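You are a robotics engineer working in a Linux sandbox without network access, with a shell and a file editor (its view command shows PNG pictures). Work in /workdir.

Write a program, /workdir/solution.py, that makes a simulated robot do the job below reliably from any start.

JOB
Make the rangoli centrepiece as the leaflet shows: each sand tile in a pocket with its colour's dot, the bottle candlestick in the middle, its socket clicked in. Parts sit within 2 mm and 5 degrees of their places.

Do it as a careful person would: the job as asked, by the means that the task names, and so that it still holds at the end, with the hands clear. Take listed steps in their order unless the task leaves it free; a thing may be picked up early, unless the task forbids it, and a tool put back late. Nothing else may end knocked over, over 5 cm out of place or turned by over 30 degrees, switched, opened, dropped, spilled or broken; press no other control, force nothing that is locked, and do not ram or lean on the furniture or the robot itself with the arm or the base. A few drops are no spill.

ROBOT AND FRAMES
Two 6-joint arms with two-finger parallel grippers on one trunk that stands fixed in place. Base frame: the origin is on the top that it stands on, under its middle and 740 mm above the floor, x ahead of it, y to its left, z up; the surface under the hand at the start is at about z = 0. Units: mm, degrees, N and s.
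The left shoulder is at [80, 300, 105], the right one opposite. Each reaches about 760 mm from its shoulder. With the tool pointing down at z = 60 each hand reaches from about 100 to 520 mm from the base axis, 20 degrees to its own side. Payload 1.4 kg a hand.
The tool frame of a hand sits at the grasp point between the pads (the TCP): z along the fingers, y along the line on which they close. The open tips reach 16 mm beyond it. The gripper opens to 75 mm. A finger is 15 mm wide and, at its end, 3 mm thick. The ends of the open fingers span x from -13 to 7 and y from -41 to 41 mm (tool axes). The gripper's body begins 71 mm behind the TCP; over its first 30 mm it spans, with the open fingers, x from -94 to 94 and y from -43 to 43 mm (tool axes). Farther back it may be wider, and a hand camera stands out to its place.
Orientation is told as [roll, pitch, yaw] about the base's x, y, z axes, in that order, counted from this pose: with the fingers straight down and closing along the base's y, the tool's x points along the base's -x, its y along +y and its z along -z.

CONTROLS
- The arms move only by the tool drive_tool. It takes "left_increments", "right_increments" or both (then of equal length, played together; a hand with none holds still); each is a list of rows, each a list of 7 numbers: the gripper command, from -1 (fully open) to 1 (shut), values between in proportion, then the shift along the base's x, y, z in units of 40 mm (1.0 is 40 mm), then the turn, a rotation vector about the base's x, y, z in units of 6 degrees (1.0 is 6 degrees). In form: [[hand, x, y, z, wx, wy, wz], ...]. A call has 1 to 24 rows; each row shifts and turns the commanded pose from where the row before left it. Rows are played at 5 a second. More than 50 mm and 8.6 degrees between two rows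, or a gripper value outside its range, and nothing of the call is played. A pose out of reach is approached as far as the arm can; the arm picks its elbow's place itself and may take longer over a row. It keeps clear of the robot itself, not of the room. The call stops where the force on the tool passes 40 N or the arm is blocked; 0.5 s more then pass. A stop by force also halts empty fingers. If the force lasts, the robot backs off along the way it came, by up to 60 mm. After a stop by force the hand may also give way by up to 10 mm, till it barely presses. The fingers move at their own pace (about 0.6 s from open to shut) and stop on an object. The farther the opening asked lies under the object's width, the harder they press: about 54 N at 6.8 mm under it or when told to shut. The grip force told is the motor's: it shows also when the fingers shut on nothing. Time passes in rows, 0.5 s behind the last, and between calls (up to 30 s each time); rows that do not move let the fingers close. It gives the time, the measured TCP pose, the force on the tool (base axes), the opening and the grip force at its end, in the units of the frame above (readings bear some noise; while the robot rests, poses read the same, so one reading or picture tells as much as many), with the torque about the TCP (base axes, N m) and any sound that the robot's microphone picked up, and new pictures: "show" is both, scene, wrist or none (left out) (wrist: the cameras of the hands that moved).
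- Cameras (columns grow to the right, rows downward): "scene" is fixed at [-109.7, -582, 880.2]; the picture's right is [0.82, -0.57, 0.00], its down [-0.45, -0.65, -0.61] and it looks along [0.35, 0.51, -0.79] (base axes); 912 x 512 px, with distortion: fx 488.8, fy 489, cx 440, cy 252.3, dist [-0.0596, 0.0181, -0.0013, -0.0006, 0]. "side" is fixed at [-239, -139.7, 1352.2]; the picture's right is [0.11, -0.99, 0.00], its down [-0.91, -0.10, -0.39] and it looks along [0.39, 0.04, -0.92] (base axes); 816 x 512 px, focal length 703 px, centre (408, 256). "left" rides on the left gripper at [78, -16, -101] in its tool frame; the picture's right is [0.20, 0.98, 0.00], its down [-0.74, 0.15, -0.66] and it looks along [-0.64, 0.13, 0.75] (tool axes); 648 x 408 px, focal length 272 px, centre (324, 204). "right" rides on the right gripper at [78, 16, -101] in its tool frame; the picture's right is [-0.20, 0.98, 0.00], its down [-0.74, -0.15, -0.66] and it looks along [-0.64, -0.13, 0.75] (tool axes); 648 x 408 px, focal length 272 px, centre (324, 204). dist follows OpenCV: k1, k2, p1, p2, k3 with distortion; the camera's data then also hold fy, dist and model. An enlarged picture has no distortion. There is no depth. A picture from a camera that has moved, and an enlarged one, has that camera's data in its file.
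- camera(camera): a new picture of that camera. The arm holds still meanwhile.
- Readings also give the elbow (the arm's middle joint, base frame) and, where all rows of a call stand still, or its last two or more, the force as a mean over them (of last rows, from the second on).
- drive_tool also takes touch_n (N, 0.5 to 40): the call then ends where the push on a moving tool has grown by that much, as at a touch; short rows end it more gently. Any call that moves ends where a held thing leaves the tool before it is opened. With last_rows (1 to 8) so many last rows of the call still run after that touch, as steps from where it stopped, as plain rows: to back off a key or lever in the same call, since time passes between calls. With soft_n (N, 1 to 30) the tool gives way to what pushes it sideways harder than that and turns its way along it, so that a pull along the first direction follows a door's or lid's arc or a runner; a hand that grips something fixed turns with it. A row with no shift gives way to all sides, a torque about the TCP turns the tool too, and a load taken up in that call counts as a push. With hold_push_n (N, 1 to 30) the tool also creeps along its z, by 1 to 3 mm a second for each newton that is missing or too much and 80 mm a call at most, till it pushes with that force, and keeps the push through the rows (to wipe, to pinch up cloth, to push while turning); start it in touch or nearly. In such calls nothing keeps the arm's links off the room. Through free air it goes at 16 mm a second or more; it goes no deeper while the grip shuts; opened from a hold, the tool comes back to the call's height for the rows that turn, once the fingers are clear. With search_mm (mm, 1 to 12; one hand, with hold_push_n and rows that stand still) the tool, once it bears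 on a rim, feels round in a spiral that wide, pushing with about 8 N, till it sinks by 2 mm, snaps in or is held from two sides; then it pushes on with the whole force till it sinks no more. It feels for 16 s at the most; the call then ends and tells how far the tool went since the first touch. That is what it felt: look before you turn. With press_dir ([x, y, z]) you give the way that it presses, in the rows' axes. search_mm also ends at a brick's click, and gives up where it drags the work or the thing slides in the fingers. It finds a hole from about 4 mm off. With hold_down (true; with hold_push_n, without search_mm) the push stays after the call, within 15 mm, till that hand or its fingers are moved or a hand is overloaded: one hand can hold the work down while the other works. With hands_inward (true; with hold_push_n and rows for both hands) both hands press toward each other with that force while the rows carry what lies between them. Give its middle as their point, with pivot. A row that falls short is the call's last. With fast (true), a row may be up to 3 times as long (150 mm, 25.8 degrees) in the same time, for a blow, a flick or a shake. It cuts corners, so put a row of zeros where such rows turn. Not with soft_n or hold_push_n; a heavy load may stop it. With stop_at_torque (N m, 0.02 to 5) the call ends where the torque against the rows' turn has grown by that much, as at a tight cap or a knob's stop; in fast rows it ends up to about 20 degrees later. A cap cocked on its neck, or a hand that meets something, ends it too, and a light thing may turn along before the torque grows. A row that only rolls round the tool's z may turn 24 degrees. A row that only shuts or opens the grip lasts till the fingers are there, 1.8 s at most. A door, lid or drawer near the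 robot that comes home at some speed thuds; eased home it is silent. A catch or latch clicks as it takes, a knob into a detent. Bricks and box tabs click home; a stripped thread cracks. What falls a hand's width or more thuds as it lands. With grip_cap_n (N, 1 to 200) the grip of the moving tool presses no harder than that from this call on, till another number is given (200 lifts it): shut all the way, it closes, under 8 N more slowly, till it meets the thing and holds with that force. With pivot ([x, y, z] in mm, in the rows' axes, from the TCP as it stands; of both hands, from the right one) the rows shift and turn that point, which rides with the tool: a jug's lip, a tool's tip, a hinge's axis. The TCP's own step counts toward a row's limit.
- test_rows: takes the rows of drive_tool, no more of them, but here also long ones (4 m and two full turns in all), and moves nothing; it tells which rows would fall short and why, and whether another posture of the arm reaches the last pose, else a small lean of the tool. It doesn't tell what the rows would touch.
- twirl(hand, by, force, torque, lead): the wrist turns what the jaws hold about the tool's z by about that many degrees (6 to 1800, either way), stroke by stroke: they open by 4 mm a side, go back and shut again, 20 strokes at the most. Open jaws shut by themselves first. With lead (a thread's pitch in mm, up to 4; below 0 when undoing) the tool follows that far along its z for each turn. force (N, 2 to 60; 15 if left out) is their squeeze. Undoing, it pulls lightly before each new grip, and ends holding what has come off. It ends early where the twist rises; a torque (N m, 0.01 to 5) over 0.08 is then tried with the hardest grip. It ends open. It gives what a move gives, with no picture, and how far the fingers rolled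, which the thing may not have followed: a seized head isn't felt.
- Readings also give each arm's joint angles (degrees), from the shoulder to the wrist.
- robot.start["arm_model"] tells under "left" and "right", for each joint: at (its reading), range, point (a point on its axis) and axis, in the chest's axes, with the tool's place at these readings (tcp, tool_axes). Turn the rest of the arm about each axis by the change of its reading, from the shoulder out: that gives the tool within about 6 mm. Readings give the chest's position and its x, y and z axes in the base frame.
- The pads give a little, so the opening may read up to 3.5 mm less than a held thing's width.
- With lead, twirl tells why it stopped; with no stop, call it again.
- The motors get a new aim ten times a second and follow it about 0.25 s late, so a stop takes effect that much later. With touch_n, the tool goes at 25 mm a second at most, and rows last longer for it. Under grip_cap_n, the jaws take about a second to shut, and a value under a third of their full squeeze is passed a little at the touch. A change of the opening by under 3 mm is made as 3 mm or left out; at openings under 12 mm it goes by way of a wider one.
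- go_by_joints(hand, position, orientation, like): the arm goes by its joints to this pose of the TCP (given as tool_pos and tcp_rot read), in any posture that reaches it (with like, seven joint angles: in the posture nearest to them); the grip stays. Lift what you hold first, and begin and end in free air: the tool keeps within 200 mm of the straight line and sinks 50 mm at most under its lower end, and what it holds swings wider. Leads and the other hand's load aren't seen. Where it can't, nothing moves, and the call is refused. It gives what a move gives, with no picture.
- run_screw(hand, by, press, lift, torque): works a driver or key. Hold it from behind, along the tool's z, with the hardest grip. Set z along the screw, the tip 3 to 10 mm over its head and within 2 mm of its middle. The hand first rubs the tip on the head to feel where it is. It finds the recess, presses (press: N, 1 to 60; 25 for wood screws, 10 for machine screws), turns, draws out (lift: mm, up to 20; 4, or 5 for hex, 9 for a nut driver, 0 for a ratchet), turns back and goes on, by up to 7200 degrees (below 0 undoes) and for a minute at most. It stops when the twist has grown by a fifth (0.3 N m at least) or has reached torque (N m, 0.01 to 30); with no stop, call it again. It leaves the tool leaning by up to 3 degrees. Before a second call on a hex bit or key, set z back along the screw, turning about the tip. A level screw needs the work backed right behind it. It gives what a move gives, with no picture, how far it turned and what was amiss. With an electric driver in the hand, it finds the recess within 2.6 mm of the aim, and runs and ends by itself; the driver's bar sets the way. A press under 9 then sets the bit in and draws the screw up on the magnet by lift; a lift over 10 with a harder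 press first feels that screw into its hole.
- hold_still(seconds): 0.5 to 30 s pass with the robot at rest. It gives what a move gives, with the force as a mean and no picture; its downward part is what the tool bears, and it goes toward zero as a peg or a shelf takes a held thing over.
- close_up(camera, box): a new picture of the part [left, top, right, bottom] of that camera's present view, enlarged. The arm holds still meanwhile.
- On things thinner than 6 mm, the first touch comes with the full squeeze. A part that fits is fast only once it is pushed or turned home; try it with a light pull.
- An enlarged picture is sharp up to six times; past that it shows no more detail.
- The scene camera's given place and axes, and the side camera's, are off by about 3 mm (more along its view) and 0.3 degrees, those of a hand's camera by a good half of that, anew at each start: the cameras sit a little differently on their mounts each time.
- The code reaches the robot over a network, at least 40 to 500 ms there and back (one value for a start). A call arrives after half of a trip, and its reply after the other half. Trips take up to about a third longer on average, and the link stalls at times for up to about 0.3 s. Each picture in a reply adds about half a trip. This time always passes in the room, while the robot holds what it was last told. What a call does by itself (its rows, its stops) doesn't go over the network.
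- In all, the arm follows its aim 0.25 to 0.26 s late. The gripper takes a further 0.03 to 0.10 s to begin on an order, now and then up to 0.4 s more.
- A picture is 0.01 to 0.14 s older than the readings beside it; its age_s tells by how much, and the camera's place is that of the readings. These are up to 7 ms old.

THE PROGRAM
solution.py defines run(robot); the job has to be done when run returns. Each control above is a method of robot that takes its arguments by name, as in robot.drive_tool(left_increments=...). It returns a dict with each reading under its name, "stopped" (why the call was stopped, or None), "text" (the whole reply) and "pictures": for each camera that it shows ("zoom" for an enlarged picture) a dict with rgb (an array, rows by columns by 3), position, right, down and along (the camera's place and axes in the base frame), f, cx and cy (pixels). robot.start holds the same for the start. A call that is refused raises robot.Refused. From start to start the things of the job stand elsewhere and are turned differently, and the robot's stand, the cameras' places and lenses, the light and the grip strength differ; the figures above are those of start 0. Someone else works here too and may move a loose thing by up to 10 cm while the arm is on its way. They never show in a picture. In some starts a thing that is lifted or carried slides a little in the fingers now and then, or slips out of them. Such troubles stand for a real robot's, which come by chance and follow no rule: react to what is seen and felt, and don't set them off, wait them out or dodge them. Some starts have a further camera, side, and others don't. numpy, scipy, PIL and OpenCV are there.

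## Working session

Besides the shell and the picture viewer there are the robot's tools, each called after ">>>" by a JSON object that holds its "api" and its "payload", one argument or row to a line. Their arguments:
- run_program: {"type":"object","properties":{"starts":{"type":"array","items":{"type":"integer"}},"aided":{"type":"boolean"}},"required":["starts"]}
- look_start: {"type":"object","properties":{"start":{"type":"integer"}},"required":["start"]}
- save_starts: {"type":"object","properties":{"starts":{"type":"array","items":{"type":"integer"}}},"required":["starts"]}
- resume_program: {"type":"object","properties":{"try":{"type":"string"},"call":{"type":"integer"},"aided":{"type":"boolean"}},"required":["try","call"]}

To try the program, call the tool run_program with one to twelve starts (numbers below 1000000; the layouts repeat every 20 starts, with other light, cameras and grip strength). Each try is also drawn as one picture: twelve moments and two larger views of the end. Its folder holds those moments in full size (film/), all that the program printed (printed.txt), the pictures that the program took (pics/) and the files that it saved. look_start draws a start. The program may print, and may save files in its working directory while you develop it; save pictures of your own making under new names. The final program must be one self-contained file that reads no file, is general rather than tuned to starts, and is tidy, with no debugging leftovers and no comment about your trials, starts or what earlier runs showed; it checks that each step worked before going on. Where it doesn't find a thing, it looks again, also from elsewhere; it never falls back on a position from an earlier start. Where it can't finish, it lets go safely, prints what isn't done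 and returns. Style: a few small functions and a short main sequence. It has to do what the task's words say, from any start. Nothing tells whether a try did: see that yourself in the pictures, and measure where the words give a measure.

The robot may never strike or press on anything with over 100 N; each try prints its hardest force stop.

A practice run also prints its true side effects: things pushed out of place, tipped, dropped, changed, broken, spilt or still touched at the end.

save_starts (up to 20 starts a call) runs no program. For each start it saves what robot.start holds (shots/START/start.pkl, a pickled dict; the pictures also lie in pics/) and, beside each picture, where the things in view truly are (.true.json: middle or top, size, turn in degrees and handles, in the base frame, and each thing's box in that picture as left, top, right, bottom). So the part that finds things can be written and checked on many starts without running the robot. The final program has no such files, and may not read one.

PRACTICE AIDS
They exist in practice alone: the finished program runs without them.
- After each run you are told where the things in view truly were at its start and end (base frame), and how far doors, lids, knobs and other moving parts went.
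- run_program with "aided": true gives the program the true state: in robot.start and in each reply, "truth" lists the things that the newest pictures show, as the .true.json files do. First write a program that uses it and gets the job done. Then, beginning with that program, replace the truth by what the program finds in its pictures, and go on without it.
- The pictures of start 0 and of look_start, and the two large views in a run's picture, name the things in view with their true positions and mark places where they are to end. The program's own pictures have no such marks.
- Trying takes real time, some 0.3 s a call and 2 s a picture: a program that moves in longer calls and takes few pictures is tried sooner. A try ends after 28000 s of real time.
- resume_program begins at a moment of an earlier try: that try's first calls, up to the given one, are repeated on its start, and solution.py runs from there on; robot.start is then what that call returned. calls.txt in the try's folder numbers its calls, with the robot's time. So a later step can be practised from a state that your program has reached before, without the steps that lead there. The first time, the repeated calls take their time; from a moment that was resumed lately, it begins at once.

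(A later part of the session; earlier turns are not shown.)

```bash
cd /workdir; grep -l SLIPPED runs/*/notes.txt | wc -l; grep -H SLIPPED runs/*/notes.txt | cut -c1-160; ls runs | wc -l; grep -h "Trouble" runs/03[34]*/printed.txt | sort | uniq -c | sort -rn; grep -H "  slate \[" runs/0[23]*/notes.txt | awk -F'[][,]' '{if ($2*$2+$3*$3>16) print}'
```

```text
3
runs/019_start30/notes.txt:[448] SLIPPED ring [273, -114, 183] 
runs/019_start31/notes.txt:[452] SLIPPED bottle [331, -299, 68] 
runs/026_start1098/notes.txt:[375] SLIPPED bottle [365, -205, 74] 
136
      7 Trouble: not found: bottle, ring
      6 Trouble: something has been moved
      4 Trouble: the white diamond is not where it was
      2 Trouble: the white diamond needs another grasp
      2 Trouble: the blue diamond is not where it was
      1 Trouble: the white diamond does not go into its place
      1 Trouble: the white diamond cannot be made out in the fingers
      1 Trouble: the red petal needs another grasp
      1 Trouble: the red petal is not where it was
      1 Trouble: the candle is not seen in its place
      1 Trouble: not found: candle
      1 Trouble: not found: bottle, ring, socket, dish
runs/026_start1012/notes.txt:[104]  slate [0.06, 0.43, -0.0, 0.05, -0.01, -0.03]
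runs/026_start1012/notes.txt:[129]  slate [0.44, 0.03, -0.08, 0.0, 0.1, 0.04]
runs/026_start1012/notes.txt:[158]  slate [0.29, -0.03, -0.15, 0.02, -0.07, -0.08]
runs/026_start1012/notes.txt:[187]  slate [1.15, 0.06, -0.19, -0.08, 0.05, 0.06]
runs/026_start1012/notes.txt:[217]  slate [1.04, 0.14, -0.16, -0.0, 0.15, 0.08]
runs/026_start1012/notes.txt:[275]  slate [-0.16, -0.78, -0.49, -0.13, -0.11, -0.15]
runs/026_start1012/notes.txt:[300]  slate [0.45, 0.41, 0.0, -0.07, 0.14, 0.13]
runs/026_start1012/notes.txt:[332]  slate [-0.41, 0.57, -0.41, 0.09, -0.1, 0.18]
runs/026_start1012/notes.txt:[346]  slate [0.51, -0.21, -0.25, 0.08, -0.09, -0.02]
runs/026_start1012/notes.txt:[370]  slate [-0.28, -0.44, 0.06, 0.0, 0.05, -0.08]
runs/026_start1012/notes.txt:[394]  slate [1.23, 0.73, -0.2, -0.06, 0.02, 0.16]
runs/026_start1012/notes.txt:[417]  slate [1.44, 0.39, -0.25, 0.0, 0.06, 0.09]
runs/026_start1012/notes.txt:[440]  slate [1.57, 0.46, -0.0, 0.06, 0.04, 0.06]
runs/026_start1012/notes.txt:[472]  slate [0.57, 0.48, 0.04, 0.02, -0.15, -0.04]
runs/026_start1012/notes.txt:[496]  slate [1.32, -0.18, -0.25, 0.03, -0.04, -0.19]
runs/026_start1012/notes.txt:[525]  slate [1.21, -0.54, -0.21, 0.01, -0.05, -0.23]
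runs/026_start1012/notes.txt:[555]  slate [0.48, -0.1, -0.39, 0.03, -0.07, -0.01]
runs/026_start1036/notes.txt:[104]  slate [-0.1, 0.53, -0.01, 0.13, 0.02, -0.01]
runs/026_start1036/notes.txt:[126]  slate [0.34, 0.85, -0.29, 0.01, 0.03, 0.12]
runs/026_start1036/notes.txt:[151]  slate [-0.2, -0.11, -0.74, 0.01, -0.02, -0.04]
runs/026_start1036/notes.txt:[163]  slate [0.12, 0.41, -0.94, 0.03, -0.04, 0.04]
runs/026_start1036/notes.txt:[177]  slate [-0.73, -0.18, -0.71, 0.04, -0.03, -0.08]
runs/026_start1036/notes.txt:[207]  slate [0.49, 0.55, -0.66, 0.02, 0.05, 0.12]
runs/026_start1036/notes.txt:[218]  slate [-0.54, 0.18, -0.38, -0.04, -0.0, 0.02]
runs/026_start1036/notes.txt:[249]  slate [0.01, 0.32, -0.44, -0.07, 0.06, 0.09]
runs/026_start1036/notes.txt:[300]  slate [-0.31, 0.81, 0.1, 0.02, -0.01, 0.21]
runs/026_start1036/notes.txt:[327]  slate [0.51, 1.1, -0.26, -0.02, 0.02, 0.16]
runs/026_start1036/notes.txt:[350]  slate [0.9, 1.04, -0.6, 0.03, -0.02, 0.15]
runs/026_start1036/notes.txt:[377]  slate [0.54, 1.05, -0.75, 0.03, -0.05, 0.13]
runs/026_start1036/notes.txt:[403]  slate [0.75, 1.04, -0.99, 0.02, -0.03, 0.15]
runs/026_start1036/notes.txt:[432]  slate [0.34, -0.09, -0.36, -0.05, -0.15, 0.01]
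runs/026_start1036/notes.txt:[451]  slate [-0.21, -0.02, 0.08, -0.13, -0.13, 0.1]
runs/026_start1036/notes.txt:[477]  slate [0.97, -0.05, 0.12, 0.06, -0.05, -0.15]
runs/026_start1036/notes.txt:[504]  slate [0.91, 0.18, 0.16, 0.12, -0.06, -0.07]
runs/026_start1036/notes.txt:[537]  slate [0.19, -0.02, -0.06, -0.03, -0.08, -0.01]
runs/026_start1036/notes.txt:[563]  slate [0.15, 0.35, 0.02, 0.06, 0.03, 0.13]
runs/026_start1045/notes.txt:[112]  slate [0.59, 0.6, -0.07, 0.07, -0.0, 0.11]
runs/026_start1045/notes.txt:[135]  slate [0.83, 0.63, -0.56, -0.01, 0.09, 0.15]
runs/026_start1045/notes.txt:[154]  slate [-0.57, -0.06, -0.1, 0.02, 0.0, -0.1]
runs/026_start1045/notes.txt:[177]  slate [0.49, 0.21, 0.18, 0.01, 0.0, 0.08]
runs/026_start1045/notes.txt:[187]  slate [-0.17, -0.16, -0.16, 0.04, -0.02, -0.03]
runs/026_start1045/notes.txt:[213]  slate [-0.33, 0.38, -0.4, -0.05, 0.02, 0.09]
runs/026_start1045/notes.txt:[238]  slate [1.56, 0.94, -0.18, 0.08, -0.11, 0.14]
runs/026_start1045/notes.txt:[256]  slate [0.74, 0.36, -0.04, 0.0, 0.02, 0.15]
runs/026_start1045/notes.txt:[278]  slate [1.59, 1.34, -0.2, 0.07, -0.05, 0.16]
runs/026_start1045/notes.txt:[302]  slate [0.26, 0.25, 0.14, 0.08, -0.05, 0.04]
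runs/026_start1045/notes.txt:[326]  slate [0.7, 0.51, -0.19, -0.01, 0.07, 0.16]
runs/026_start1045/notes.txt:[348]  slate [-0.45, -0.52, 0.02, 0.03, 0.02, -0.05]
runs/026_start1045/notes.txt:[372]  slate [0.16, -0.22, -0.33, -0.1, 0.02, 0.05]
runs/026_start1045/notes.txt:[384]  slate [0.1, -0.07, -0.13, -0.06, 0.05, 0.03]
runs/026_start1045/notes.txt:[411]  slate [0.02, 0.52, 0.02, -0.01, -0.07, -0.01]
runs/026_start1045/notes.txt:[433]  slate [0.81, -0.18, -0.05, 0.11, 0.02, -0.06]
runs/026_start1045/notes.txt:[454]  slate [0.9, 0.06, 0.25, 0.11, -0.03, -0.12]
runs/026_start1045/notes.txt:[485]  slate [0.91, 0.11, -0.03, 0.18, -0.1, -0.02]
runs/026_start1047/notes.txt:[114]  slate [0.52, -0.5, 0.3, -0.05, -0.08, -0.01]
runs/026_start1047/notes.txt:[138]  slate [0.22, 0.01, 0.1, 0.02, -0.05, 0.1]
runs/026_start1047/notes.txt:[159]  slate [0.12, 0.43, -0.33, 0.15, -0.02, 0.01]
runs/026_start1047/notes.txt:[167]  slate [0.25, 0.64, -0.08, 0.13, -0.1, 0.06]
runs/026_start1047/notes.txt:[191]  slate [0.2, 0.81, -0.32, 0.06, -0.11, 0.12]
runs/026_start1047/notes.txt:[212]  slate [0.01, -0.28, 0.14, 0.01, 0.18, -0.06]
runs/026_start1047/notes.txt:[258]  slate [-0.19, 0.5, -0.11, 0.03, -0.03, 0.08]
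runs/026_start1047/notes.txt:[282]  slate [0.56, -0.47, 0.39, -0.03, -0.1, 0.0]
runs/026_start1047/notes.txt:[303]  slate [0.25, 0.23, -0.67, 0.05, -0.12, -0.02]
runs/026_start1047/notes.txt:[329]  slate [0.37, 0.93, -0.07, -0.05, -0.01, 0.06]
runs/026_start1047/notes.txt:[359]  slate [0.36, 0.63, -0.29, -0.03, -0.12, 0.21]
runs/026_start1047/notes.txt:[380]  slate [0.17, 0.99, -0.7, 0.01, -0.07, 0.03]
runs/026_start1047/notes.txt:[409]  slate [0.7, -0.68, -0.41, -0.16, -0.11, 0.01]
runs/026_start1047/notes.txt:[432]  slate [0.19, 0.48, 0.24, -0.15, -0.15, -0.17]
runs/026_start1047/notes.txt:[453]  slate [0.59, -1.15, -0.09, 0.07, -0.08, -0.21]
runs/026_start1047/notes.txt:[476]  slate [0.44, -0.8, 0.28, -0.1, -0.06, -0.3]
runs/026_start1047/notes.txt:[506]  slate [0.36, -0.69, -0.16, 0.21, -0.16, 0.09]
runs/026_start1058/notes.txt:[106]  slate [-0.21, -0.03, -0.17, -0.03, -0.14, -0.05]
runs/026_start1058/notes.txt:[127]  slate [0.02, -0.8, 0.29, -0.15, -0.11, 0.01]
runs/026_start1058/notes.txt:[148]  slate [0.03, -0.39, -0.32, -0.03, -0.13, 0.06]
runs/026_start1058/notes.txt:[169]  slate [-0.3, -0.93, 0.09, -0.07, -0.11, 0.01]
runs/026_start1058/notes.txt:[188]  slate [-0.49, -1.29, 0.28, -0.09, -0.03, -0.0]
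runs/026_start1058/notes.txt:[230]  slate [0.21, -0.54, 0.25, -0.11, -0.09, 0.06]
runs/026_start1058/notes.txt:[252]  slate [0.32, -0.22, -0.17, -0.09, -0.12, 0.05]
runs/026_start1058/notes.txt:[273]  slate [-0.23, -1.1, 0.18, -0.09, -0.08, -0.03]
runs/026_start1058/notes.txt:[297]  slate [-0.52, -1.14, 0.06, -0.07, 0.03, -0.05]
runs/026_start1058/notes.txt:[317]  slate [-0.19, -0.51, 0.09, -0.14, -0.09, 0.02]
runs/026_start1058/notes.txt:[339]  slate [-0.61, -0.86, -0.23, -0.12, -0.05, -0.11]
runs/026_start1058/notes.txt:[366]  slate [0.58, 0.94, -0.35, 0.04, -0.05, 0.03]
runs/026_start1058/notes.txt:[391]  slate [1.53, -0.22, 0.0, 0.07, 0.05, -0.24]
runs/026_start1058/notes.txt:[418]  slate [0.13, 0.42, -0.18, 0.04, 0.05, -0.01]
runs/026_start1058/notes.txt:[445]  slate [0.62, 0.28, -0.0, 0.14, 0.01, -0.04]
runs/026_start1058/notes.txt:[476]  slate [0.91, 0.27, 0.07, 0.1, 0.08, -0.1]
runs/026_start1062/notes.txt:[108]  slate [-0.4, 0.21, -0.63, -0.05, 0.01, 0.03]
runs/026_start1062/notes.txt:[128]  slate [1.1, 1.75, -0.16, 0.05, -0.14, 0.18]
runs/026_start1062/notes.txt:[147]  slate [0.86, 1.47, -0.56, -0.09, -0.01, 0.15]
runs/026_start1062/notes.txt:[160]  slate [-0.63, 0.05, -0.49, -0.08, -0.02, -0.08]
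runs/026_start1062/notes.txt:[187]  slate [-0.28, 0.26, 0.15, 0.08, 0.02, 0.07]
runs/026_start1062/notes.txt:[216]  slate [0.76, 1.41, -0.54, -0.0, -0.15, 0.11]
runs/026_start1062/notes.txt:[229]  slate [0.54, 1.03, -0.5, -0.01, -0.13, 0.08]
runs/026_start1062/notes.txt:[244]  slate [0.47, 1.01, -0.76, 0.01, -0.14, 0.09]
runs/026_start1062/notes.txt:[284]  slate [-0.04, 0.95, -0.31, -0.01, -0.06, 0.09]
runs/026_start1062/notes.txt:[311]  slate [-0.42, 0.67, 0.01, 0.08, 0.01, 0.09]
runs/026_start1062/notes.txt:[335]  slate [0.94, 1.36, -0.11, 0.01, -0.07, 0.15]
runs/026_start1062/notes.txt:[345]  slate [-0.63, 0.5, -0.34, 0.05, -0.0, -0.09]
runs/026_start1062/notes.txt:[365]  slate [-0.06, 0.5, -0.32, 0.05, -0.03, 0.02]
runs/026_start1062/notes.txt:[391]  slate [1.49, 1.95, -0.96, 0.08, -0.15, 0.21]
runs/026_start1062/notes.txt:[402]  slate [0.15, 0.58, -0.64, 0.02, -0.09, -0.01]
runs/026_start1062/notes.txt:[424]  slate [0.79, 1.44, -0.63, -0.03, -0.02, 0.12]
runs/026_start1062/notes.txt:[436]  slate [-0.71, -0.17, -0.66, -0.05, 0.02, -0.15]
runs/026_start1062/notes.txt:[495]  slate [-0.66, 0.38, -0.34, 0.0, -0.03, 0.12]
runs/026_start1062/notes.txt:[522]  slate [0.99, -0.65, 0.27, 0.14, -0.02, -0.14]
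runs/026_start1062/notes.txt:[547]  slate [0.59, -0.3, -0.25, 0.05, 0.01, -0.09]
runs/026_start1065/notes.txt:[113]  slate [0.85, 0.61, 0.1, 0.08, -0.03, 0.1]
runs/026_start1065/notes.txt:[139]  slate [0.77, -0.35, -0.05, -0.01, -0.01, 0.08]
runs/026_start1065/notes.txt:[161]  slate [0.7, 0.74, -0.27, 0.02, 0.06, 0.15]
runs/026_start1065/notes.txt:[180]  slate [0.24, 0.6, -0.26, -0.03, 0.05, 0.06]
runs/026_start1065/notes.txt:[201]  slate [1.26, 1.06, -0.33, -0.03, 0.09, 0.16]
runs/026_start1065/notes.txt:[227]  slate [0.97, 0.41, -0.37, 0.0, -0.15, 0.15]
runs/026_start1065/notes.txt:[238]  slate [-0.07, -0.52, -0.27, -0.02, -0.09, 0.0]
runs/026_start1065/notes.txt:[265]  slate [1.23, 1.11, -0.11, 0.05, 0.06, 0.16]
runs/026_start1065/notes.txt:[288]  slate [0.25, 0.37, 0.09, 0.06, -0.01, 0.07]
runs/026_start1065/notes.txt:[313]  slate [1.34, 0.42, -0.28, 0.03, -0.09, 0.16]
runs/026_start1065/notes.txt:[334]  slate [0.58, 0.87, -0.35, -0.03, 0.1, 0.14]
runs/026_start1065/notes.txt:[358]  slate [0.52, 1.06, -0.23, -0.02, 0.11, 0.1]
runs/026_start1065/notes.txt:[373]  slate [-0.65, 0.13, -0.03, -0.03, 0.04, -0.08]
runs/026_start1065/notes.txt:[385]  slate [-0.17, 0.53, -0.07, -0.03, 0.08, -0.02]
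runs/026_start1065/notes.txt:[394]  slate [-0.84, -0.21, -0.15, 0.02, 0.05, -0.15]
runs/026_start1065/notes.txt:[418]  slate [-0.05, 0.38, -0.31, -0.05, 0.05, 0.01]
runs/026_start1065/notes.txt:[429]  slate [-0.46, -0.26, 0.02, -0.08, 0.06, -0.05]
runs/026_start1065/notes.txt:[454]  slate [1.17, -0.83, 0.35, 0.05, -0.01, -0.15]
runs/026_start1065/notes.txt:[479]  slate [0.6, -0.01, 0.16, -0.04, 0.01, -0.09]
runs/026_start1065/notes.txt:[502]  slate [1.26, -0.94, -0.03, 0.03, 0.03, -0.22]
runs/026_start1065/notes.txt:[533]  slate [0.63, -0.41, 0.19, -0.1, -0.03, -0.16]
runs/026_start1079/notes.txt:[112]  slate [0.81, 0.77, -0.07, 0.01, -0.0, 0.08]
runs/026_start1079/notes.txt:[135]  slate [0.55, 0.56, -0.54, -0.02, 0.06, 0.08]
runs/026_start1079/notes.txt:[156]  slate [1.42, 0.46, 0.05, 0.02, -0.02, 0.08]
runs/026_start1079/notes.txt:[181]  slate [0.85, 0.46, -0.23, -0.05, 0.13, 0.06]
runs/026_start1079/notes.txt:[203]  slate [0.84, 0.33, -0.41, -0.05, 0.05, 0.09]
runs/026_start1079/notes.txt:[244]  slate [0.46, 0.33, -0.74, 0.09, -0.12, 0.08]
runs/026_start1079/notes.txt:[254]  slate [0.2, -0.32, -0.16, 0.02, -0.15, -0.05]
runs/026_start1079/notes.txt:[273]  slate [0.61, 0.58, -0.58, 0.01, 0.1, 0.16]
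runs/026_start1079/notes.txt:[294]  slate [1.36, 1.0, -0.34, -0.04, 0.01, 0.18]
runs/026_start1079/notes.txt:[316]  slate [1.26, 0.74, 0.02, -0.05, -0.02, 0.16]
runs/026_start1079/notes.txt:[344]  slate [0.95, 1.19, -0.81, 0.0, 0.06, 0.15]
runs/026_start1079/notes.txt:[366]  slate [0.42, 0.11, -0.27, -0.05, -0.01, 0.01]
runs/026_start1079/notes.txt:[415]  slate [-0.65, 0.23, -0.39, 0.06, -0.01, 0.13]
runs/026_start1079/notes.txt:[441]  slate [1.14, -0.15, -0.15, 0.03, -0.03, -0.11]
runs/026_start1079/notes.txt:[468]  slate [1.18, -0.03, -0.18, 0.07, -0.07, -0.13]
runs/026_start1079/notes.txt:[495]  slate [1.05, 0.22, -0.22, 0.19, 0.02, 0.02]
runs/026_start1079/notes.txt:[523]  slate [1.3, 0.18, -0.08, 0.25, -0.13, -0.05]
runs/026_start1098/notes.txt:[105]  slate [0.52, 0.26, -0.36, 0.01, -0.1, 0.1]
runs/026_start1098/notes.txt:[126]  slate [0.95, -0.22, -0.58, -0.05, -0.13, 0.13]
runs/026_start1098/notes.txt:[149]  slate [0.22, 0.27, -0.07, -0.06, -0.07, 0.12]
runs/026_start1098/notes.txt:[176]  slate [-0.02, -0.8, -0.22, -0.1, -0.03, 0.02]
runs/026_start1098/notes.txt:[194]  slate [0.74, -0.38, -0.36, -0.13, -0.04, 0.12]
runs/026_start1098/notes.txt:[233]  slate [0.78, -0.13, -0.13, -0.05, -0.02, 0.15]
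runs/026_start1098/notes.txt:[255]  slate [0.31, -0.65, -0.13, -0.08, -0.07, -0.0]
runs/026_start1098/notes.txt:[273]  slate [0.02, -0.39, -0.14, -0.06, -0.09, 0.01]
runs/026_start1098/notes.txt:[292]  slate [0.51, -0.24, -0.21, -0.09, -0.04, 0.07]
runs/026_start1098/notes.txt:[310]  slate [1.0, -0.47, -0.44, -0.1, -0.04, 0.14]
runs/026_start1098/notes.txt:[331]  slate [0.67, -0.31, -0.49, -0.15, -0.0, 0.18]
runs/026_start1098/notes.txt:[354]  slate [-0.07, 0.56, 0.06, 0.02, -0.05, 0.17]
runs/026_start1098/notes.txt:[394]  slate [1.38, 0.21, -0.16, 0.03, -0.05, -0.09]
runs/026_start1098/notes.txt:[420]  slate [0.38, 0.1, -0.22, -0.02, -0.02, 0.0]
runs/026_start1098/notes.txt:[446]  slate [0.82, 0.12, 0.13, 0.02, 0.03, -0.06]
runs/026_start1098/notes.txt:[473]  slate [0.63, 0.26, -0.02, 0.08, -0.01, -0.05]
runs/026_start22/notes.txt:[106]  slate [1.08, 1.2, -0.54, 0.08, 0.0, 0.15]
runs/026_start22/notes.txt:[128]  slate [0.45, 0.41, -0.33, -0.04, -0.06, 0.07]
runs/026_start22/notes.txt:[149]  slate [0.02, 0.78, -0.67, -0.05, 0.04, 0.16]
runs/026_start22/notes.txt:[159]  slate [-1.32, -0.35, -0.55, -0.03, 0.02, -0.06]
runs/026_start22/notes.txt:[186]  slate [0.49, 0.65, -0.49, -0.07, 0.12, 0.07]
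runs/026_start22/notes.txt:[210]  slate [1.76, 1.58, -0.56, -0.06, -0.08, 0.2]
runs/026_start22/notes.txt:[223]  slate [0.41, 0.36, -0.7, -0.06, -0.08, -0.01]
runs/026_start22/notes.txt:[267]  slate [0.17, 0.8, -0.65, -0.08, 0.06, 0.11]
runs/026_start22/notes.txt:[292]  slate [1.15, 1.43, -0.67, 0.08, 0.04, 0.19]
runs/026_start22/notes.txt:[305]  slate [-0.36, 0.46, -0.22, 0.0, 0.05, 0.0]
runs/026_start22/notes.txt:[329]  slate [-0.06, 0.15, -0.22, 0.07, 0.05, -0.01]
runs/026_start22/notes.txt:[351]  slate [-0.16, 0.2, -0.23, -0.07, -0.08, -0.0]
runs/026_start22/notes.txt:[375]  slate [1.6, 1.27, -0.39, -0.02, -0.11, 0.17]
runs/026_start22/notes.txt:[387]  slate [-0.32, -0.32, -0.6, -0.03, -0.08, -0.12]
< truncated lines 193-565 >
...7]
runs/030_start2002/notes.txt:[234]  slate [0.46, 0.07, 0.2, -0.06, -0.16, 0.0]
runs/030_start2002/notes.txt:[259]  slate [0.67, 0.46, 0.16, 0.03, -0.12, 0.08]
runs/030_start2002/notes.txt:[268]  slate [0.41, 0.02, 0.31, -0.02, -0.06, 0.01]
runs/030_start2002/notes.txt:[290]  slate [-0.53, 0.99, -0.13, 0.07, 0.05, 0.13]
runs/030_start2002/notes.txt:[310]  slate [0.88, 1.26, -0.27, -0.03, 0.02, 0.14]
runs/030_start2002/notes.txt:[335]  slate [0.99, 0.99, -0.26, -0.02, -0.03, 0.11]
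runs/030_start2002/notes.txt:[356]  slate [1.47, 0.92, -0.53, -0.03, -0.1, 0.18]
runs/030_start2002/notes.txt:[370]  slate [0.05, -0.04, -0.21, -0.06, -0.11, -0.02]
runs/030_start2002/notes.txt:[393]  slate [0.78, -0.11, 0.43, -0.18, -0.02, 0.07]
runs/030_start2002/notes.txt:[427]  slate [-0.18, 0.25, -0.64, -0.15, 0.01, 0.08]
runs/030_start2002/notes.txt:[454]  slate [0.41, 0.01, -0.15, 0.13, 0.01, -0.03]
runs/030_start2002/notes.txt:[477]  slate [1.01, -0.69, -0.4, 0.07, 0.04, -0.13]
runs/030_start2002/notes.txt:[513]  slate [0.43, -0.89, 0.81, -0.21, 0.72, -0.03]
runs/030_start2002/notes.txt:[551]  slate [-0.17, 0.4, -0.25, -0.21, 0.06, -0.15]
runs/030_start2010/notes.txt:[110]  slate [0.53, 1.26, -0.37, 0.05, 0.08, 0.16]
runs/030_start2010/notes.txt:[134]  slate [2.12, 0.92, -0.26, 0.04, -0.08, 0.22]
runs/030_start2010/notes.txt:[156]  slate [1.57, 1.27, -0.52, 0.05, 0.01, 0.21]
runs/030_start2010/notes.txt:[176]  slate [0.85, 0.15, -0.45, -0.03, 0.09, 0.1]
runs/030_start2010/notes.txt:[189]  slate [-0.73, -0.18, -0.57, 0.04, 0.04, -0.08]
runs/030_start2010/notes.txt:[202]  slate [-0.66, -0.28, -0.55, 0.01, 0.06, -0.05]
runs/030_start2010/notes.txt:[228]  slate [1.64, 0.99, 0.36, -0.03, -0.16, 0.21]
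runs/030_start2010/notes.txt:[239]  slate [-0.2, -0.22, 0.38, -0.06, -0.06, -0.02]
runs/030_start2010/notes.txt:[263]  slate [1.43, 0.92, -0.49, -0.03, 0.08, 0.17]
runs/030_start2010/notes.txt:[291]  slate [0.43, 0.73, -0.5, 0.04, 0.01, 0.05]
runs/030_start2010/notes.txt:[311]  slate [1.52, 1.15, -0.59, 0.07, -0.01, 0.15]
runs/030_start2010/notes.txt:[344]  slate [0.96, -0.27, 0.11, -0.09, -0.12, -0.07]
runs/030_start2010/notes.txt:[372]  slate [1.15, 0.88, -0.18, 0.05, -0.04, 0.17]
runs/030_start2010/notes.txt:[440]  slate [1.31, 1.28, -0.14, 0.01, -0.03, 0.21]
runs/030_start2010/notes.txt:[453]  slate [0.85, 0.76, 0.09, 0.01, -0.02, 0.09]
runs/030_start2010/notes.txt:[463]  slate [1.04, 0.87, 0.24, 0.0, -0.02, 0.18]
runs/030_start2010/notes.txt:[473]  slate [0.86, 0.87, -0.42, 0.03, -0.02, 0.15]
runs/030_start2010/notes.txt:[511]  slate [0.99, -0.41, -0.5, 0.14, 0.08, -0.32]
runs/030_start2010/notes.txt:[551]  slate [0.63, 0.12, -0.35, -0.07, -0.15, 0.07]
runs/030_start2010/notes.txt:[580]  slate [1.02, -0.42, 0.1, 0.02, 0.02, -0.31]
runs/030_start2010/notes.txt:[606]  slate [1.46, -1.32, -0.39, -0.14, -0.07, -0.37]
runs/030_start2010/notes.txt:[647]  slate [1.33, -0.75, 0.24, -0.0, 0.13, -0.33]
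runs/030_start2010/notes.txt:[683]  slate [1.22, 0.13, -0.44, -0.13, -0.16, -0.42]
runs/030_start2050/notes.txt:[107]  slate [-0.42, 0.26, -0.17, -0.04, 0.03, 0.0]
runs/030_start2050/notes.txt:[123]  slate [-0.88, 0.53, 0.27, -0.03, 0.01, -0.05]
runs/030_start2050/notes.txt:[149]  slate [1.66, 0.99, -0.39, 0.0, 0.04, 0.15]
runs/030_start2050/notes.txt:[174]  slate [-0.67, 0.21, -0.33, -0.03, 0.05, -0.1]
runs/030_start2050/notes.txt:[198]  slate [0.94, 0.16, 0.05, -0.09, 0.05, 0.07]
runs/030_start2050/notes.txt:[222]  slate [0.5, 0.76, -0.28, -0.07, 0.06, 0.08]
runs/030_start2050/notes.txt:[245]  slate [0.8, 0.55, 0.11, -0.09, -0.12, 0.1]
runs/030_start2050/notes.txt:[268]  slate [1.13, 1.16, -0.23, -0.03, -0.04, 0.13]
runs/030_start2050/notes.txt:[289]  slate [1.41, 1.55, -0.06, -0.06, -0.04, 0.14]
runs/030_start2050/notes.txt:[318]  slate [1.01, -0.35, 0.46, -0.02, -0.1, -0.06]
runs/030_start2050/notes.txt:[340]  slate [0.85, 1.21, -0.3, -0.04, -0.01, 0.15]
runs/030_start2050/notes.txt:[372]  slate [0.6, -0.11, -0.72, -0.06, 0.02, 0.02]
runs/030_start2050/notes.txt:[386]  slate [-0.51, -0.62, -0.08, -0.1, 0.0, -0.11]
runs/030_start2050/notes.txt:[399]  slate [-0.71, -0.39, -0.32, -0.05, -0.01, -0.11]
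runs/030_start2050/notes.txt:[408]  slate [0.3, 0.08, -0.24, -0.1, 0.04, -0.01]
runs/030_start2050/notes.txt:[437]  slate [1.04, -0.26, -0.51, 0.01, -0.14, -0.05]
runs/030_start2050/notes.txt:[483]  slate [-1.07, 0.16, 0.14, -0.08, 0.04, -0.07]
runs/030_start2050/notes.txt:[513]  slate [0.99, 0.17, 0.03, 0.14, -0.03, -0.16]
runs/030_start2050/notes.txt:[535]  slate [0.65, -1.25, -0.55, -0.16, -0.1, -0.17]
runs/030_start2050/notes.txt:[573]  slate [1.43, -0.38, 0.02, 0.12, -0.02, -0.17]
runs/030_start2050/notes.txt:[605]  slate [0.99, -0.3, 0.4, 0.41, 0.35, 0.28]
runs/030_start30/notes.txt:[104]  slate [0.61, 0.77, -0.31, -0.01, 0.14, 0.14]
runs/030_start30/notes.txt:[133]  slate [1.56, 0.67, -0.44, 0.2, -0.14, 0.19]
runs/030_start30/notes.txt:[156]  slate [0.86, 0.45, -0.39, 0.12, 0.0, 0.12]
runs/030_start30/notes.txt:[179]  slate [1.0, 0.2, -0.47, 0.11, 0.02, 0.2]
runs/030_start30/notes.txt:[205]  slate [1.62, 0.62, -0.07, -0.02, -0.08, 0.19]
runs/030_start30/notes.txt:[227]  slate [1.03, 0.66, 0.01, 0.06, 0.14, 0.06]
runs/030_start30/notes.txt:[252]  slate [1.46, 0.64, -0.54, 0.12, -0.0, 0.18]
runs/030_start30/notes.txt:[261]  slate [1.31, 1.06, -0.23, 0.08, 0.08, 0.2]
runs/030_start30/notes.txt:[281]  slate [1.67, 0.82, -0.46, 0.18, -0.03, 0.18]
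runs/030_start30/notes.txt:[302]  slate [1.99, -0.26, 0.62, 0.03, -0.11, -0.14]
runs/030_start30/notes.txt:[329]  slate [1.5, 0.76, -0.16, 0.03, -0.03, 0.14]
runs/030_start30/notes.txt:[355]  slate [1.54, 0.9, -0.08, 0.04, 0.01, 0.15]
runs/030_start30/notes.txt:[366]  slate [1.17, 0.78, -0.05, 0.02, 0.02, 0.12]
runs/030_start30/notes.txt:[382]  slate [0.2, 0.32, 0.19, 0.02, 0.02, -0.0]
runs/030_start30/notes.txt:[392]  slate [1.47, 1.23, -0.18, 0.03, 0.07, 0.12]
runs/030_start30/notes.txt:[432]  slate [1.51, -0.52, -0.44, 0.04, -0.09, -0.09]
runs/030_start30/notes.txt:[477]  slate [1.4, -0.34, 0.35, 0.16, -0.08, -0.17]
runs/030_start30/notes.txt:[502]  slate [1.53, -0.21, 0.54, 0.04, 0.05, -0.3]
runs/030_start30/notes.txt:[529]  slate [1.14, -2.05, -0.52, -0.14, -0.02, -0.38]
runs/030_start30/notes.txt:[562]  slate [1.67, -0.84, 0.2, 0.15, 0.12, -0.3]
runs/030_start30/notes.txt:[601]  slate [1.9, -1.06, 0.21, 0.18, 0.12, -0.26]
runs/032_start2000/notes.txt:[109]  slate [0.66, 0.71, 0.16, 0.04, -0.15, 0.09]
runs/032_start2000/notes.txt:[129]  slate [0.16, 0.07, -0.2, 0.02, -0.04, 0.02]
runs/032_start2000/notes.txt:[154]  slate [0.32, 0.08, -0.16, -0.0, 0.04, 0.05]
runs/032_start2000/notes.txt:[175]  slate [0.68, 0.11, 0.2, 0.12, -0.07, -0.04]
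runs/032_start2000/notes.txt:[201]  slate [0.92, 0.48, -0.02, -0.06, -0.03, 0.15]
runs/032_start2000/notes.txt:[228]  slate [0.45, 0.03, 0.01, 0.07, -0.08, -0.03]
runs/032_start2000/notes.txt:[250]  slate [0.54, 0.3, -0.17, 0.06, 0.03, 0.13]
runs/032_start2000/notes.txt:[272]  slate [0.2, -0.18, -0.15, -0.04, 0.11, 0.09]
runs/032_start2000/notes.txt:[299]  slate [0.9, 1.09, -0.28, 0.08, -0.06, 0.14]
runs/032_start2000/notes.txt:[320]  slate [0.66, 0.09, -0.37, -0.04, 0.1, 0.12]
runs/032_start2000/notes.txt:[350]  slate [0.67, 0.89, 0.1, -0.01, -0.13, 0.06]
runs/032_start2000/notes.txt:[382]  slate [0.16, -0.27, 0.28, 0.07, -0.03, -0.04]
runs/032_start2000/notes.txt:[404]  slate [1.26, 0.03, -0.03, 0.04, -0.07, -0.17]
runs/032_start2000/notes.txt:[431]  slate [0.77, 0.71, -0.02, 0.08, -0.08, -0.03]
runs/032_start2000/notes.txt:[468]  slate [1.22, -0.24, 0.3, 0.05, -0.08, -0.15]
runs/032_start2000/notes.txt:[504]  slate [0.93, -0.12, 0.28, 0.18, -0.04, -0.12]
runs/032_start2001/notes.txt:[109]  slate [0.08, 0.24, -0.19, 0.03, -0.08, 0.03]
runs/032_start2001/notes.txt:[132]  slate [0.37, 0.57, -0.3, -0.03, 0.09, 0.11]
runs/032_start2001/notes.txt:[154]  slate [-0.24, -0.09, -0.29, -0.07, 0.05, 0.01]
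runs/032_start2001/notes.txt:[174]  slate [-0.37, 0.16, -0.34, 0.02, 0.04, 0.04]
runs/032_start2001/notes.txt:[221]  slate [0.38, 0.34, -0.57, -0.06, -0.08, 0.01]
runs/032_start2001/notes.txt:[247]  slate [0.83, 0.59, 0.1, 0.1, -0.11, 0.01]
runs/032_start2001/notes.txt:[271]  slate [0.07, 0.83, -0.32, -0.01, 0.08, 0.13]
runs/032_start2001/notes.txt:[285]  slate [-1.51, 0.23, -0.32, -0.01, 0.07, -0.16]
runs/032_start2001/notes.txt:[306]  slate [0.33, 0.49, -0.1, -0.05, 0.05, 0.08]
runs/032_start2001/notes.txt:[326]  slate [0.57, 0.46, -0.45, -0.09, -0.01, 0.04]
runs/032_start2001/notes.txt:[357]  slate [-0.7, 0.17, -0.45, -0.0, 0.09, -0.04]
runs/032_start2001/notes.txt:[383]  slate [1.0, -0.2, -0.06, 0.02, -0.15, 0.05]
runs/032_start2001/notes.txt:[406]  slate [-2.14, -0.49, -0.19, 0.01, 0.08, -0.19]
runs/032_start2001/notes.txt:[419]  slate [-2.0, -0.42, -0.43, 0.02, 0.07, -0.16]
runs/032_start2001/notes.txt:[432]  slate [-1.69, -0.37, 0.18, -0.04, 0.03, -0.17]
runs/032_start2001/notes.txt:[461]  slate [1.18, 0.03, 0.22, 0.13, -0.07, -0.09]
runs/032_start2001/notes.txt:[484]  slate [1.73, -0.57, -0.2, 0.11, -0.04, -0.24]
runs/032_start2001/notes.txt:[520]  slate [1.41, -0.52, 0.13, 0.1, -0.06, -0.16]
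runs/032_start2001/notes.txt:[555]  slate [1.48, -0.57, 0.32, 0.08, -0.06, -0.2]
runs/032_start2002/notes.txt:[106]  slate [1.2, 0.87, -0.43, -0.01, -0.02, 0.13]
runs/032_start2002/notes.txt:[125]  slate [0.58, 0.39, -0.25, -0.03, -0.0, 0.06]
runs/032_start2002/notes.txt:[157]  slate [-1.31, 1.16, 0.03, 0.02, 0.05, 0.22]
runs/032_start2002/notes.txt:[183]  slate [0.89, 0.21, 0.18, -0.12, 0.07, 0.09]
runs/032_start2002/notes.txt:[196]  slate [-0.95, -1.36, -0.06, -0.1, 0.07, -0.19]
runs/032_start2002/notes.txt:[219]  slate [1.37, 1.05, 0.05, -0.0, -0.14, 0.19]
runs/032_start2002/notes.txt:[229]  slate [0.57, 0.01, -0.01, -0.01, -0.12, -0.0]
runs/032_start2002/notes.txt:[271]  slate [-0.71, -0.35, -0.16, -0.03, 0.01, -0.1]
runs/032_start2002/notes.txt:[292]  slate [-0.93, 1.01, -0.37, 0.03, 0.09, 0.13]
runs/032_start2002/notes.txt:[316]  slate [1.16, 0.9, -0.34, -0.06, 0.01, 0.16]
runs/032_start2002/notes.txt:[329]  slate [-0.71, -0.38, 0.24, -0.03, 0.05, -0.09]
runs/032_start2002/notes.txt:[353]  slate [0.75, 0.27, 0.01, -0.02, -0.03, 0.1]
runs/032_start2002/notes.txt:[378]  slate [1.85, 0.91, 0.17, -0.0, -0.16, 0.2]
runs/032_start2002/notes.txt:[387]  slate [-0.11, -0.81, -0.18, -0.02, -0.11, -0.14]
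runs/032_start2002/notes.txt:[412]  slate [0.96, -0.13, 0.08, -0.09, 0.03, 0.09]
runs/032_start2002/notes.txt:[458]  slate [-1.02, 0.45, -0.62, -0.07, 0.01, 0.19]
runs/032_start2002/notes.txt:[480]  slate [0.55, -0.34, -0.36, 0.08, 0.01, -0.11]
runs/032_start2002/notes.txt:[503]  slate [0.66, -0.89, -0.5, 0.05, 0.01, -0.15]
runs/032_start2002/notes.txt:[576]  slate [0.5, -0.91, -0.26, 0.41, 0.17, 0.25]
runs/032_start2010/notes.txt:[106]  slate [0.92, 0.93, -0.44, -0.01, 0.06, 0.2]
runs/032_start2010/notes.txt:[130]  slate [1.39, 0.67, -0.26, 0.08, -0.06, 0.13]
runs/032_start2010/notes.txt:[156]  slate [1.44, 0.83, -0.05, 0.05, 0.02, 0.21]
runs/032_start2010/notes.txt:[166]  slate [0.32, 0.55, 0.09, 0.02, 0.05, 0.1]
runs/032_start2010/notes.txt:[187]  slate [0.9, 0.38, -0.37, -0.03, 0.1, 0.15]
runs/032_start2010/notes.txt:[211]  slate [0.9, 0.58, -0.39, -0.02, -0.09, 0.13]
runs/032_start2010/notes.txt:[233]  slate [0.58, 0.58, -0.28, -0.05, 0.07, 0.04]
runs/032_start2010/notes.txt:[260]  slate [0.99, 0.67, -0.41, 0.06, 0.01, 0.11]
runs/032_start2010/notes.txt:[290]  slate [0.57, -0.11, 0.34, -0.06, -0.1, -0.07]
runs/032_start2010/notes.txt:[318]  slate [1.57, 0.84, -0.38, 0.02, -0.03, 0.17]
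runs/032_start2010/notes.txt:[338]  slate [0.89, 1.03, -0.2, 0.04, 0.09, 0.17]
runs/032_start2010/notes.txt:[387]  slate [1.06, 0.69, -0.32, 0.02, 0.04, 0.15]
runs/032_start2010/notes.txt:[432]  slate [1.18, 0.57, 0.03, -0.07, 0.08, 0.09]
runs/032_start2010/notes.txt:[459]  slate [1.21, -0.12, -0.21, 0.11, -0.03, -0.24]
runs/032_start2010/notes.txt:[481]  slate [0.43, -1.25, -0.49, -0.14, -0.02, -0.26]
runs/032_start2010/notes.txt:[517]  slate [0.58, 0.44, -0.07, 0.14, 0.1, 0.04]
runs/032_start2010/notes.txt:[550]  slate [1.15, -0.22, -0.07, -0.08, -0.12, -0.4]
runs/032_start2050/notes.txt:[110]  slate [0.98, 1.28, -0.09, -0.03, 0.05, 0.18]
runs/032_start2050/notes.txt:[135]  slate [0.86, 0.11, -0.65, 0.1, -0.1, 0.08]
runs/032_start2050/notes.txt:[162]  slate [0.93, 0.69, -0.58, 0.04, -0.0, 0.11]
runs/032_start2050/notes.txt:[187]  slate [0.12, 0.32, -0.79, 0.03, 0.13, 0.12]
runs/032_start2050/notes.txt:[214]  slate [2.06, 1.25, -0.35, -0.03, -0.16, 0.19]
runs/032_start2050/notes.txt:[236]  slate [0.85, 0.56, -0.45, -0.01, 0.13, 0.06]
runs/032_start2050/notes.txt:[259]  slate [1.67, 0.99, -0.4, 0.05, -0.01, 0.18]
runs/032_start2050/notes.txt:[280]  slate [0.3, 0.43, -0.24, -0.02, -0.06, 0.08]
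runs/032_start2050/notes.txt:[311]  slate [1.18, -0.31, 0.29, -0.03, -0.08, -0.08]
runs/032_start2050/notes.txt:[335]  slate [1.71, 1.15, -0.05, -0.0, -0.08, 0.18]
runs/032_start2050/notes.txt:[357]  slate [0.7, 0.88, -0.37, 0.0, -0.01, -0.01]
runs/032_start2050/notes.txt:[370]  slate [1.26, 1.17, -0.09, -0.0, 0.04, 0.09]
runs/032_start2050/notes.txt:[384]  slate [1.23, 1.1, -0.17, -0.01, 0.01, 0.09]
runs/032_start2050/notes.txt:[427]  slate [0.48, 1.34, -0.28, -0.03, 0.08, 0.15]
runs/032_start2050/notes.txt:[453]  slate [1.45, -0.65, 0.0, 0.16, -0.01, -0.35]
runs/032_start2050/notes.txt:[476]  slate [0.78, -1.12, -0.21, -0.12, -0.03, -0.31]
runs/032_start2050/notes.txt:[512]  slate [1.24, -0.83, 0.14, 0.01, 0.09, -0.35]
runs/032_start2050/notes.txt:[549]  slate [1.47, -0.8, -0.24, 0.1, -0.06, -0.35]
runs/032_start30/notes.txt:[108]  slate [0.74, 0.95, -0.64, 0.01, 0.09, 0.2]
runs/032_start30/notes.txt:[133]  slate [0.42, 0.27, -0.79, 0.11, -0.04, 0.03]
runs/032_start30/notes.txt:[158]  slate [1.69, 0.61, -0.26, 0.13, -0.15, 0.21]
runs/032_start30/notes.txt:[185]  slate [-6.94, 12.72, -6.48, -0.07, -0.13, 0.08]
runs/032_start30/notes.txt:[215]  slate [1.13, 1.73, -0.42, 0.11, 0.11, 0.28]
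runs/032_start30/notes.txt:[235]  slate [0.57, 0.94, -0.61, 0.08, 0.01, 0.3]
runs/032_start30/notes.txt:[262]  slate [1.19, 1.4, 0.19, -0.01, -0.06, 0.32]
runs/032_start30/notes.txt:[286]  slate [0.61, 1.49, -0.79, 0.14, -0.02, 0.26]
runs/032_start30/notes.txt:[297]  slate [0.71, 1.55, -0.05, 0.09, 0.02, 0.3]
runs/032_start30/notes.txt:[320]  slate [0.21, 1.57, -0.28, -0.02, 0.06, 0.34]
runs/032_start30/notes.txt:[346]  slate [-0.03, 1.12, 0.44, 0.02, -0.13, 0.18]
runs/032_start30/notes.txt:[368]  slate [1.13, 1.43, 0.07, -0.02, -0.05, 0.3]
runs/032_start30/notes.txt:[389]  slate [1.14, 1.88, -0.63, 0.09, 0.07, 0.25]
runs/032_start30/notes.txt:[415]  slate [-0.47, 0.69, -0.47, 0.04, 0.1, 0.07]
runs/032_start30/notes.txt:[444]  slate [0.79, 0.76, -0.53, 0.1, -0.04, 0.04]
runs/032_start30/notes.txt:[464]  slate [0.58, -0.16, -0.44, -0.14, -0.02, -0.04]
runs/032_start30/notes.txt:[503]  slate [0.8, 0.45, 0.12, 0.1, -0.02, -0.07]
runs/032_start30/notes.txt:[535]  slate [1.05, 0.44, -0.14, 0.13, -0.05, -0.1]
```

```bash
cd /workdir/dev; cat wrapper.py; cat wrapper_redo.py; cat resume.py; cat p9_dev.py; cat build.py; cat ed.py
```

```text
import os,sys,traceback,time,json,pickle
os.environ['OMP_NUM_THREADS']=os.environ['OPENBLAS_NUM_THREADS']='1'
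sys.path.insert(0,'/workdir/dev')
import main
from kin import Rec
def run(robot):
    fresh=robot.start['time_s']<.1
    main.REC[0]=robot=Rec(robot)
    try:
        if fresh: main.run(robot)
        else:
            import resume;resume.go(robot)
    except Exception:
        main.log(traceback.format_exc());print('CRASH',traceback.format_exc()[-200:])
    main.log('cpu',time.process_time())
import os,sys,traceback,time,json,pickle
os.environ['OMP_NUM_THREADS']=os.environ['OPENBLAS_NUM_THREADS']='1'
sys.path.insert(0,'/workdir/dev')
import main
from kin import Rec
from collections import Counter
_cs=main.check_seat;C=Counter()
def check_seat(bench,arm,part,place):
    _cs(bench,arm,part,place)
    C[part.kind]+=1
    if part.kind in('ring','dish','candle','bottle','red petal','white diamond') and C[part.kind]<=2:
        part.place=None
        raise main.Trouble('forced redo '+part.kind)
main.check_seat=check_seat
def run(robot):
    main.REC[0]=robot=Rec(robot)
    try: main.run(robot)
    except Exception:
        main.log(traceback.format_exc());print('CRASH',traceback.format_exc()[-200:])
    main.log('cpu',time.process_time())
from main import *
import main,pickle
def go(robot):
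    def show(r):
        for t in r.get('truth',[]):
            if 'white' in t.get('name','') or 'slate' in t.get('name',''): print({k:v for k,v in t.items() if k!='box'})
    show(robot.camera(camera='left'))
    robot.close_up(camera='left',box=[230,60,450,198])
    robot.close_up(camera='scene',box=[380,200,560,300])
    for k in range(3):
        r=robot.drive_tool(left_increments=[[1,0,0,-2/40,0,0,0],[1,0,0,0,0,0,0],[1,0,0,0,0,0,0]]);print(r['left_tool_pos'],r['left_tcp_rot'],r['left_force']);show(robot.camera(camera='left'))
        robot.close_up(camera='left',box=[230,60,450,198])


def F(a, n=2):
    return np.round(a, n).tolist() if n else np.round(a).astype(int).tolist()


REC = [None]


def log(*a):
    if REC[0]:
        with open('notes.txt', 'a') as f:
            print(f'[{REC[0].n}]', *a, file=f)
    else:
        print(*a)


def dump(bench):
    import copy, pickle
    if REC[0]:
        b = copy.copy(bench)
        b.arms = [copy.copy(a) for a in b.arms]
        for a in b.arms:
            a.robot = a.reply = None
            if a.load:
                a.load = SimpleNamespace(**{**vars(a.load), 'view': None})
        b.parts = [SimpleNamespace(**{**vars(p), 'view': None}) for p in b.parts]
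        b.doubts, b.fixed = [], b.fixed.astype(np.float16)
        pickle.dump(b, open(f'bench{REC[0].n}.pkl', 'wb'))
import glob,re,sys
src=''.join(open(f).read().rstrip('\n')+'\n' for f in sorted(glob.glob('/workdir/dev/p[1-7]_*.py')))
lines=[l for l in src.split('\n') if not re.match(r'\s*(log|dump)\(',l)]
src=re.sub(r'\n{4,}','\n\n\n','\n'.join(lines))
compile(src,'solution.py','exec')
assert not re.search(r'[^.\w](log|dump|F)\(',src)
open('/workdir/dev/final.py','w').write(src)
for n,l in enumerate(src.split('\n'),1):
    if len(l)>120: print(n,len(l),l.strip()[:70])
print(src.count('\n'),'lines')
def sub(f,a,b):
    s=open(f).read();assert s.count(a)==1,(f,a,s.count(a));open(f,'w').write(s.replace(a,b))
def cut(f,a,b,new):
    """replace from a up to (not including) b"""
    s=open(f).read();i=s.index(a);j=s.index(b,i+1) if b else len(s);open(f,'w').write(s[:i]+new+s[j:])
```

```bash
cd /workdir; grep -B12 -A6 SLIPPED runs/019_start30/notes.txt | cut -c1-150; echo; grep -B7 -A7 SLIPPED runs/026_start1098/notes.txt | cut -c1-150; grep -h "^\[.\] slate\|^\[..\] slate\|^\[...\] slate" runs/019_start30/notes.txt | head -2
```

```text
[425]  width 24.8
[428]  held [-0.29, -0.67, -0.19, 0.26, 0.15, -0.1] 0.86
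[429]  slate [1.15, -0.48, 0.24, 0.07, 0.03, -0.25]
[432]  over [-0.12, 0.2, 8.8, -0.03, -0.01, -0.11]
[433]  down [-1.03, 0.42, -0.64, 0.17, 0.02, 0.09] [1.2, 2.1, 7.4] 
[438]  at [-0.24, 0.34, -0.19, -0.14, 0.2, -0.35] 0.82
[438] MOVE ring right [240, -314, 6] -> home [274, -111, 122] 5.7 6 [-19, -16, 142, 59, -27, -94] [40, -13, 115, 54, 3, 4]
[441]  at [-1.88, -2.3, 1.0, -0.1, 0.06, 0.11] 0.98
[443]  grasp [-0.03, 0.27, -0.46, -0.07, -0.23, -0.3]
[444]  width 48.2
[447]  held [4.68, -0.03, 3.58, 0.19, -0.01, -0.34] -0.05
[447] TROUBLE the ring cannot be made out in the fingers
[448] SLIPPED ring [273, -114, 183] 
[448] search ['ring'] [273, -114, 183]
[450] search ['ring'] [275, -81, 183]
[452] search ['ring'] [341, -204, 183]
[455] MOVE ring right [257, -317, 6] -> home [274, -111, 122] 4.7 5 [-10, -18, 143, 47, -15, -53] [39, -6, 107, 63, -3, -11]
[458]  at [0.43, -0.64, 1.14, -0.07, 0.08, -0.03] 0.97
[464]  grasp [0.25, 0.78, 0.03, -0.04, 0.11, 0.08]

[364]  seat [-0.65, -0.4, 0.17, 0.28, 0.32, 0.15] 0.86 True
[364] MOVE bottle right [364, -248, 6] -> home [232, -19, 14] 2.4 4 [9, 9, 89, 72, -1, -6] [57, 14, 81, 74, -1, -3]
[367]  at [0.49, 0.09, -0.26, -0.07, 0.1, 0.03] 0.79
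[369]  grasp [0.56, -0.33, -0.04, 0.08, -0.02, -0.23]
[370]  width 24.8
[372]  held [0.36, 0.24, -0.21, -0.37, 0.08, 0.29] 0.83
[374] TROUBLE the right arm was stopped: stopped in row 4 (right hand): the held thing left the tool; the commanded pose is now the measured one 
[375] SLIPPED bottle [365, -205, 74] 
[375] search ['bottle'] [365, -205, 74]
[378] search ['bottle'] [359, -205, 74]
[381] MOVE bottle right [360, -253, 6] -> home [232, -19, 14] 2.5 4 [8, 8, 91, 71, 1, 7] [57, 14, 81, 75, 1, 11]
[385]  at [1.55, 0.24, 0.2, 0.04, 0.1, -0.05] 0.81
[387]  grasp [0.25, -0.72, 0.12, 0.05, -0.2, -0.2]
[388]  width 25.1
[390]  held [0.46, -0.09, -0.19, -0.45, -0.11, 0.29] 0.82
[66] slate [273.51, -109.79, 20.0, 0.0, 0.0, 36.31]
[93] slate [273.75, -111.41, 20.0, 0.0, 0.0, 36.28]
```

```bash
cd /workdir; grep -B6 -A8 "slate \[-6.94" runs/032_start30/notes.txt | cut -c1-170;  grep -B3 -A8 "slate \[0.41, -4.12" runs/027_start2007/notes.txt | cut -c1-170
```

```text
[173] TROUBLE something has been moved 
[173] MOVE red petal left [256, 272, 6] -> home [338, -140, 14] 6.1 5 [-9, -21, 142, 40, 11, 35] [-61, 56, 39, 65, -11, -32]
[176]  at [0.0, -0.14, -0.08, -0.05, -0.07, -0.84] 0.98
[179]  grasp [-0.18, -0.01, -0.22, 0.2, 0.02, -0.04]
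[180]  width 28.4
[184]  held [0.22, 0.36, -0.4, -0.32, -0.81, -0.21] 0.8
[185]  slate [-6.94, 12.72, -6.48, -0.07, -0.13, 0.08]
[185] SLATE MOVED [-6.94, 12.72, -6.48, -0.07, -0.13, 0.08]
[185] TROUBLE the slate has been moved 
[188]  held [-0.04, 0.03, 0.02, -0.12, -0.03, 0.01] 0.87
[191]  over [-0.97, -0.42, 5.7, -0.06, 0.12, -0.15]
[192]  down [-1.63, 0.32, -0.98, -0.06, 0.12, -0.15] [4.2, -4.2, 5.3]
[192]  down [-1.63, 0.32, -0.98, -0.06, 0.12, -0.15] [4.2, -4.2, 5.3]
[197]  at [-1.44, 0.21, -0.2, -0.09, -0.15, -0.13] 0.97
[197] MOVE red petal right [431, -48, 0] -> home [210, -141, 14] 4.8 12 [37, 39, 75, 69, 1, -110] [43, 1, 124, 58, 1, 8]
[373]  width 25.2
[375]  held [9.57, -0.27, 12.75, -0.04, 0.44, 0.1] 0.66
[378]  held [0.37, 0.21, -0.11, -0.12, 0.13, -0.08] 0.76
[379]  slate [0.41, -4.12, -2.51, 3.67, -1.87, 2.62]
[381]  over [-0.08, -0.21, 8.7, 0.04, -0.09, -0.22]
[382]  down [9.38, 7.49, 2.84, 1.5, -1.67, -0.07] [1.2, 0.5, 6.4]
[383]  down [10.87, 7.4, 3.06, 2.22, -2.9, 0.07] [-1.2, 1.7, 7.5]
[387]  held [4.27, 0.46, -2.49, -0.41, 1.86, -0.4] 0.78
[388]  slate [-0.15, 0.33, -0.34, -0.21, -0.07, -0.27]
[390]  over [0.4, 1.04, 9.16, 0.26, -0.26, -0.01]
[391]  down [4.89, 1.9, -0.97, 0.43, -1.04, -0.16] [0.6, -0.1, 5.8]
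[391]  down [4.89, 1.9, -0.97, 0.43, -1.04, -0.16] [0.6, -0.1, 5.8]
```

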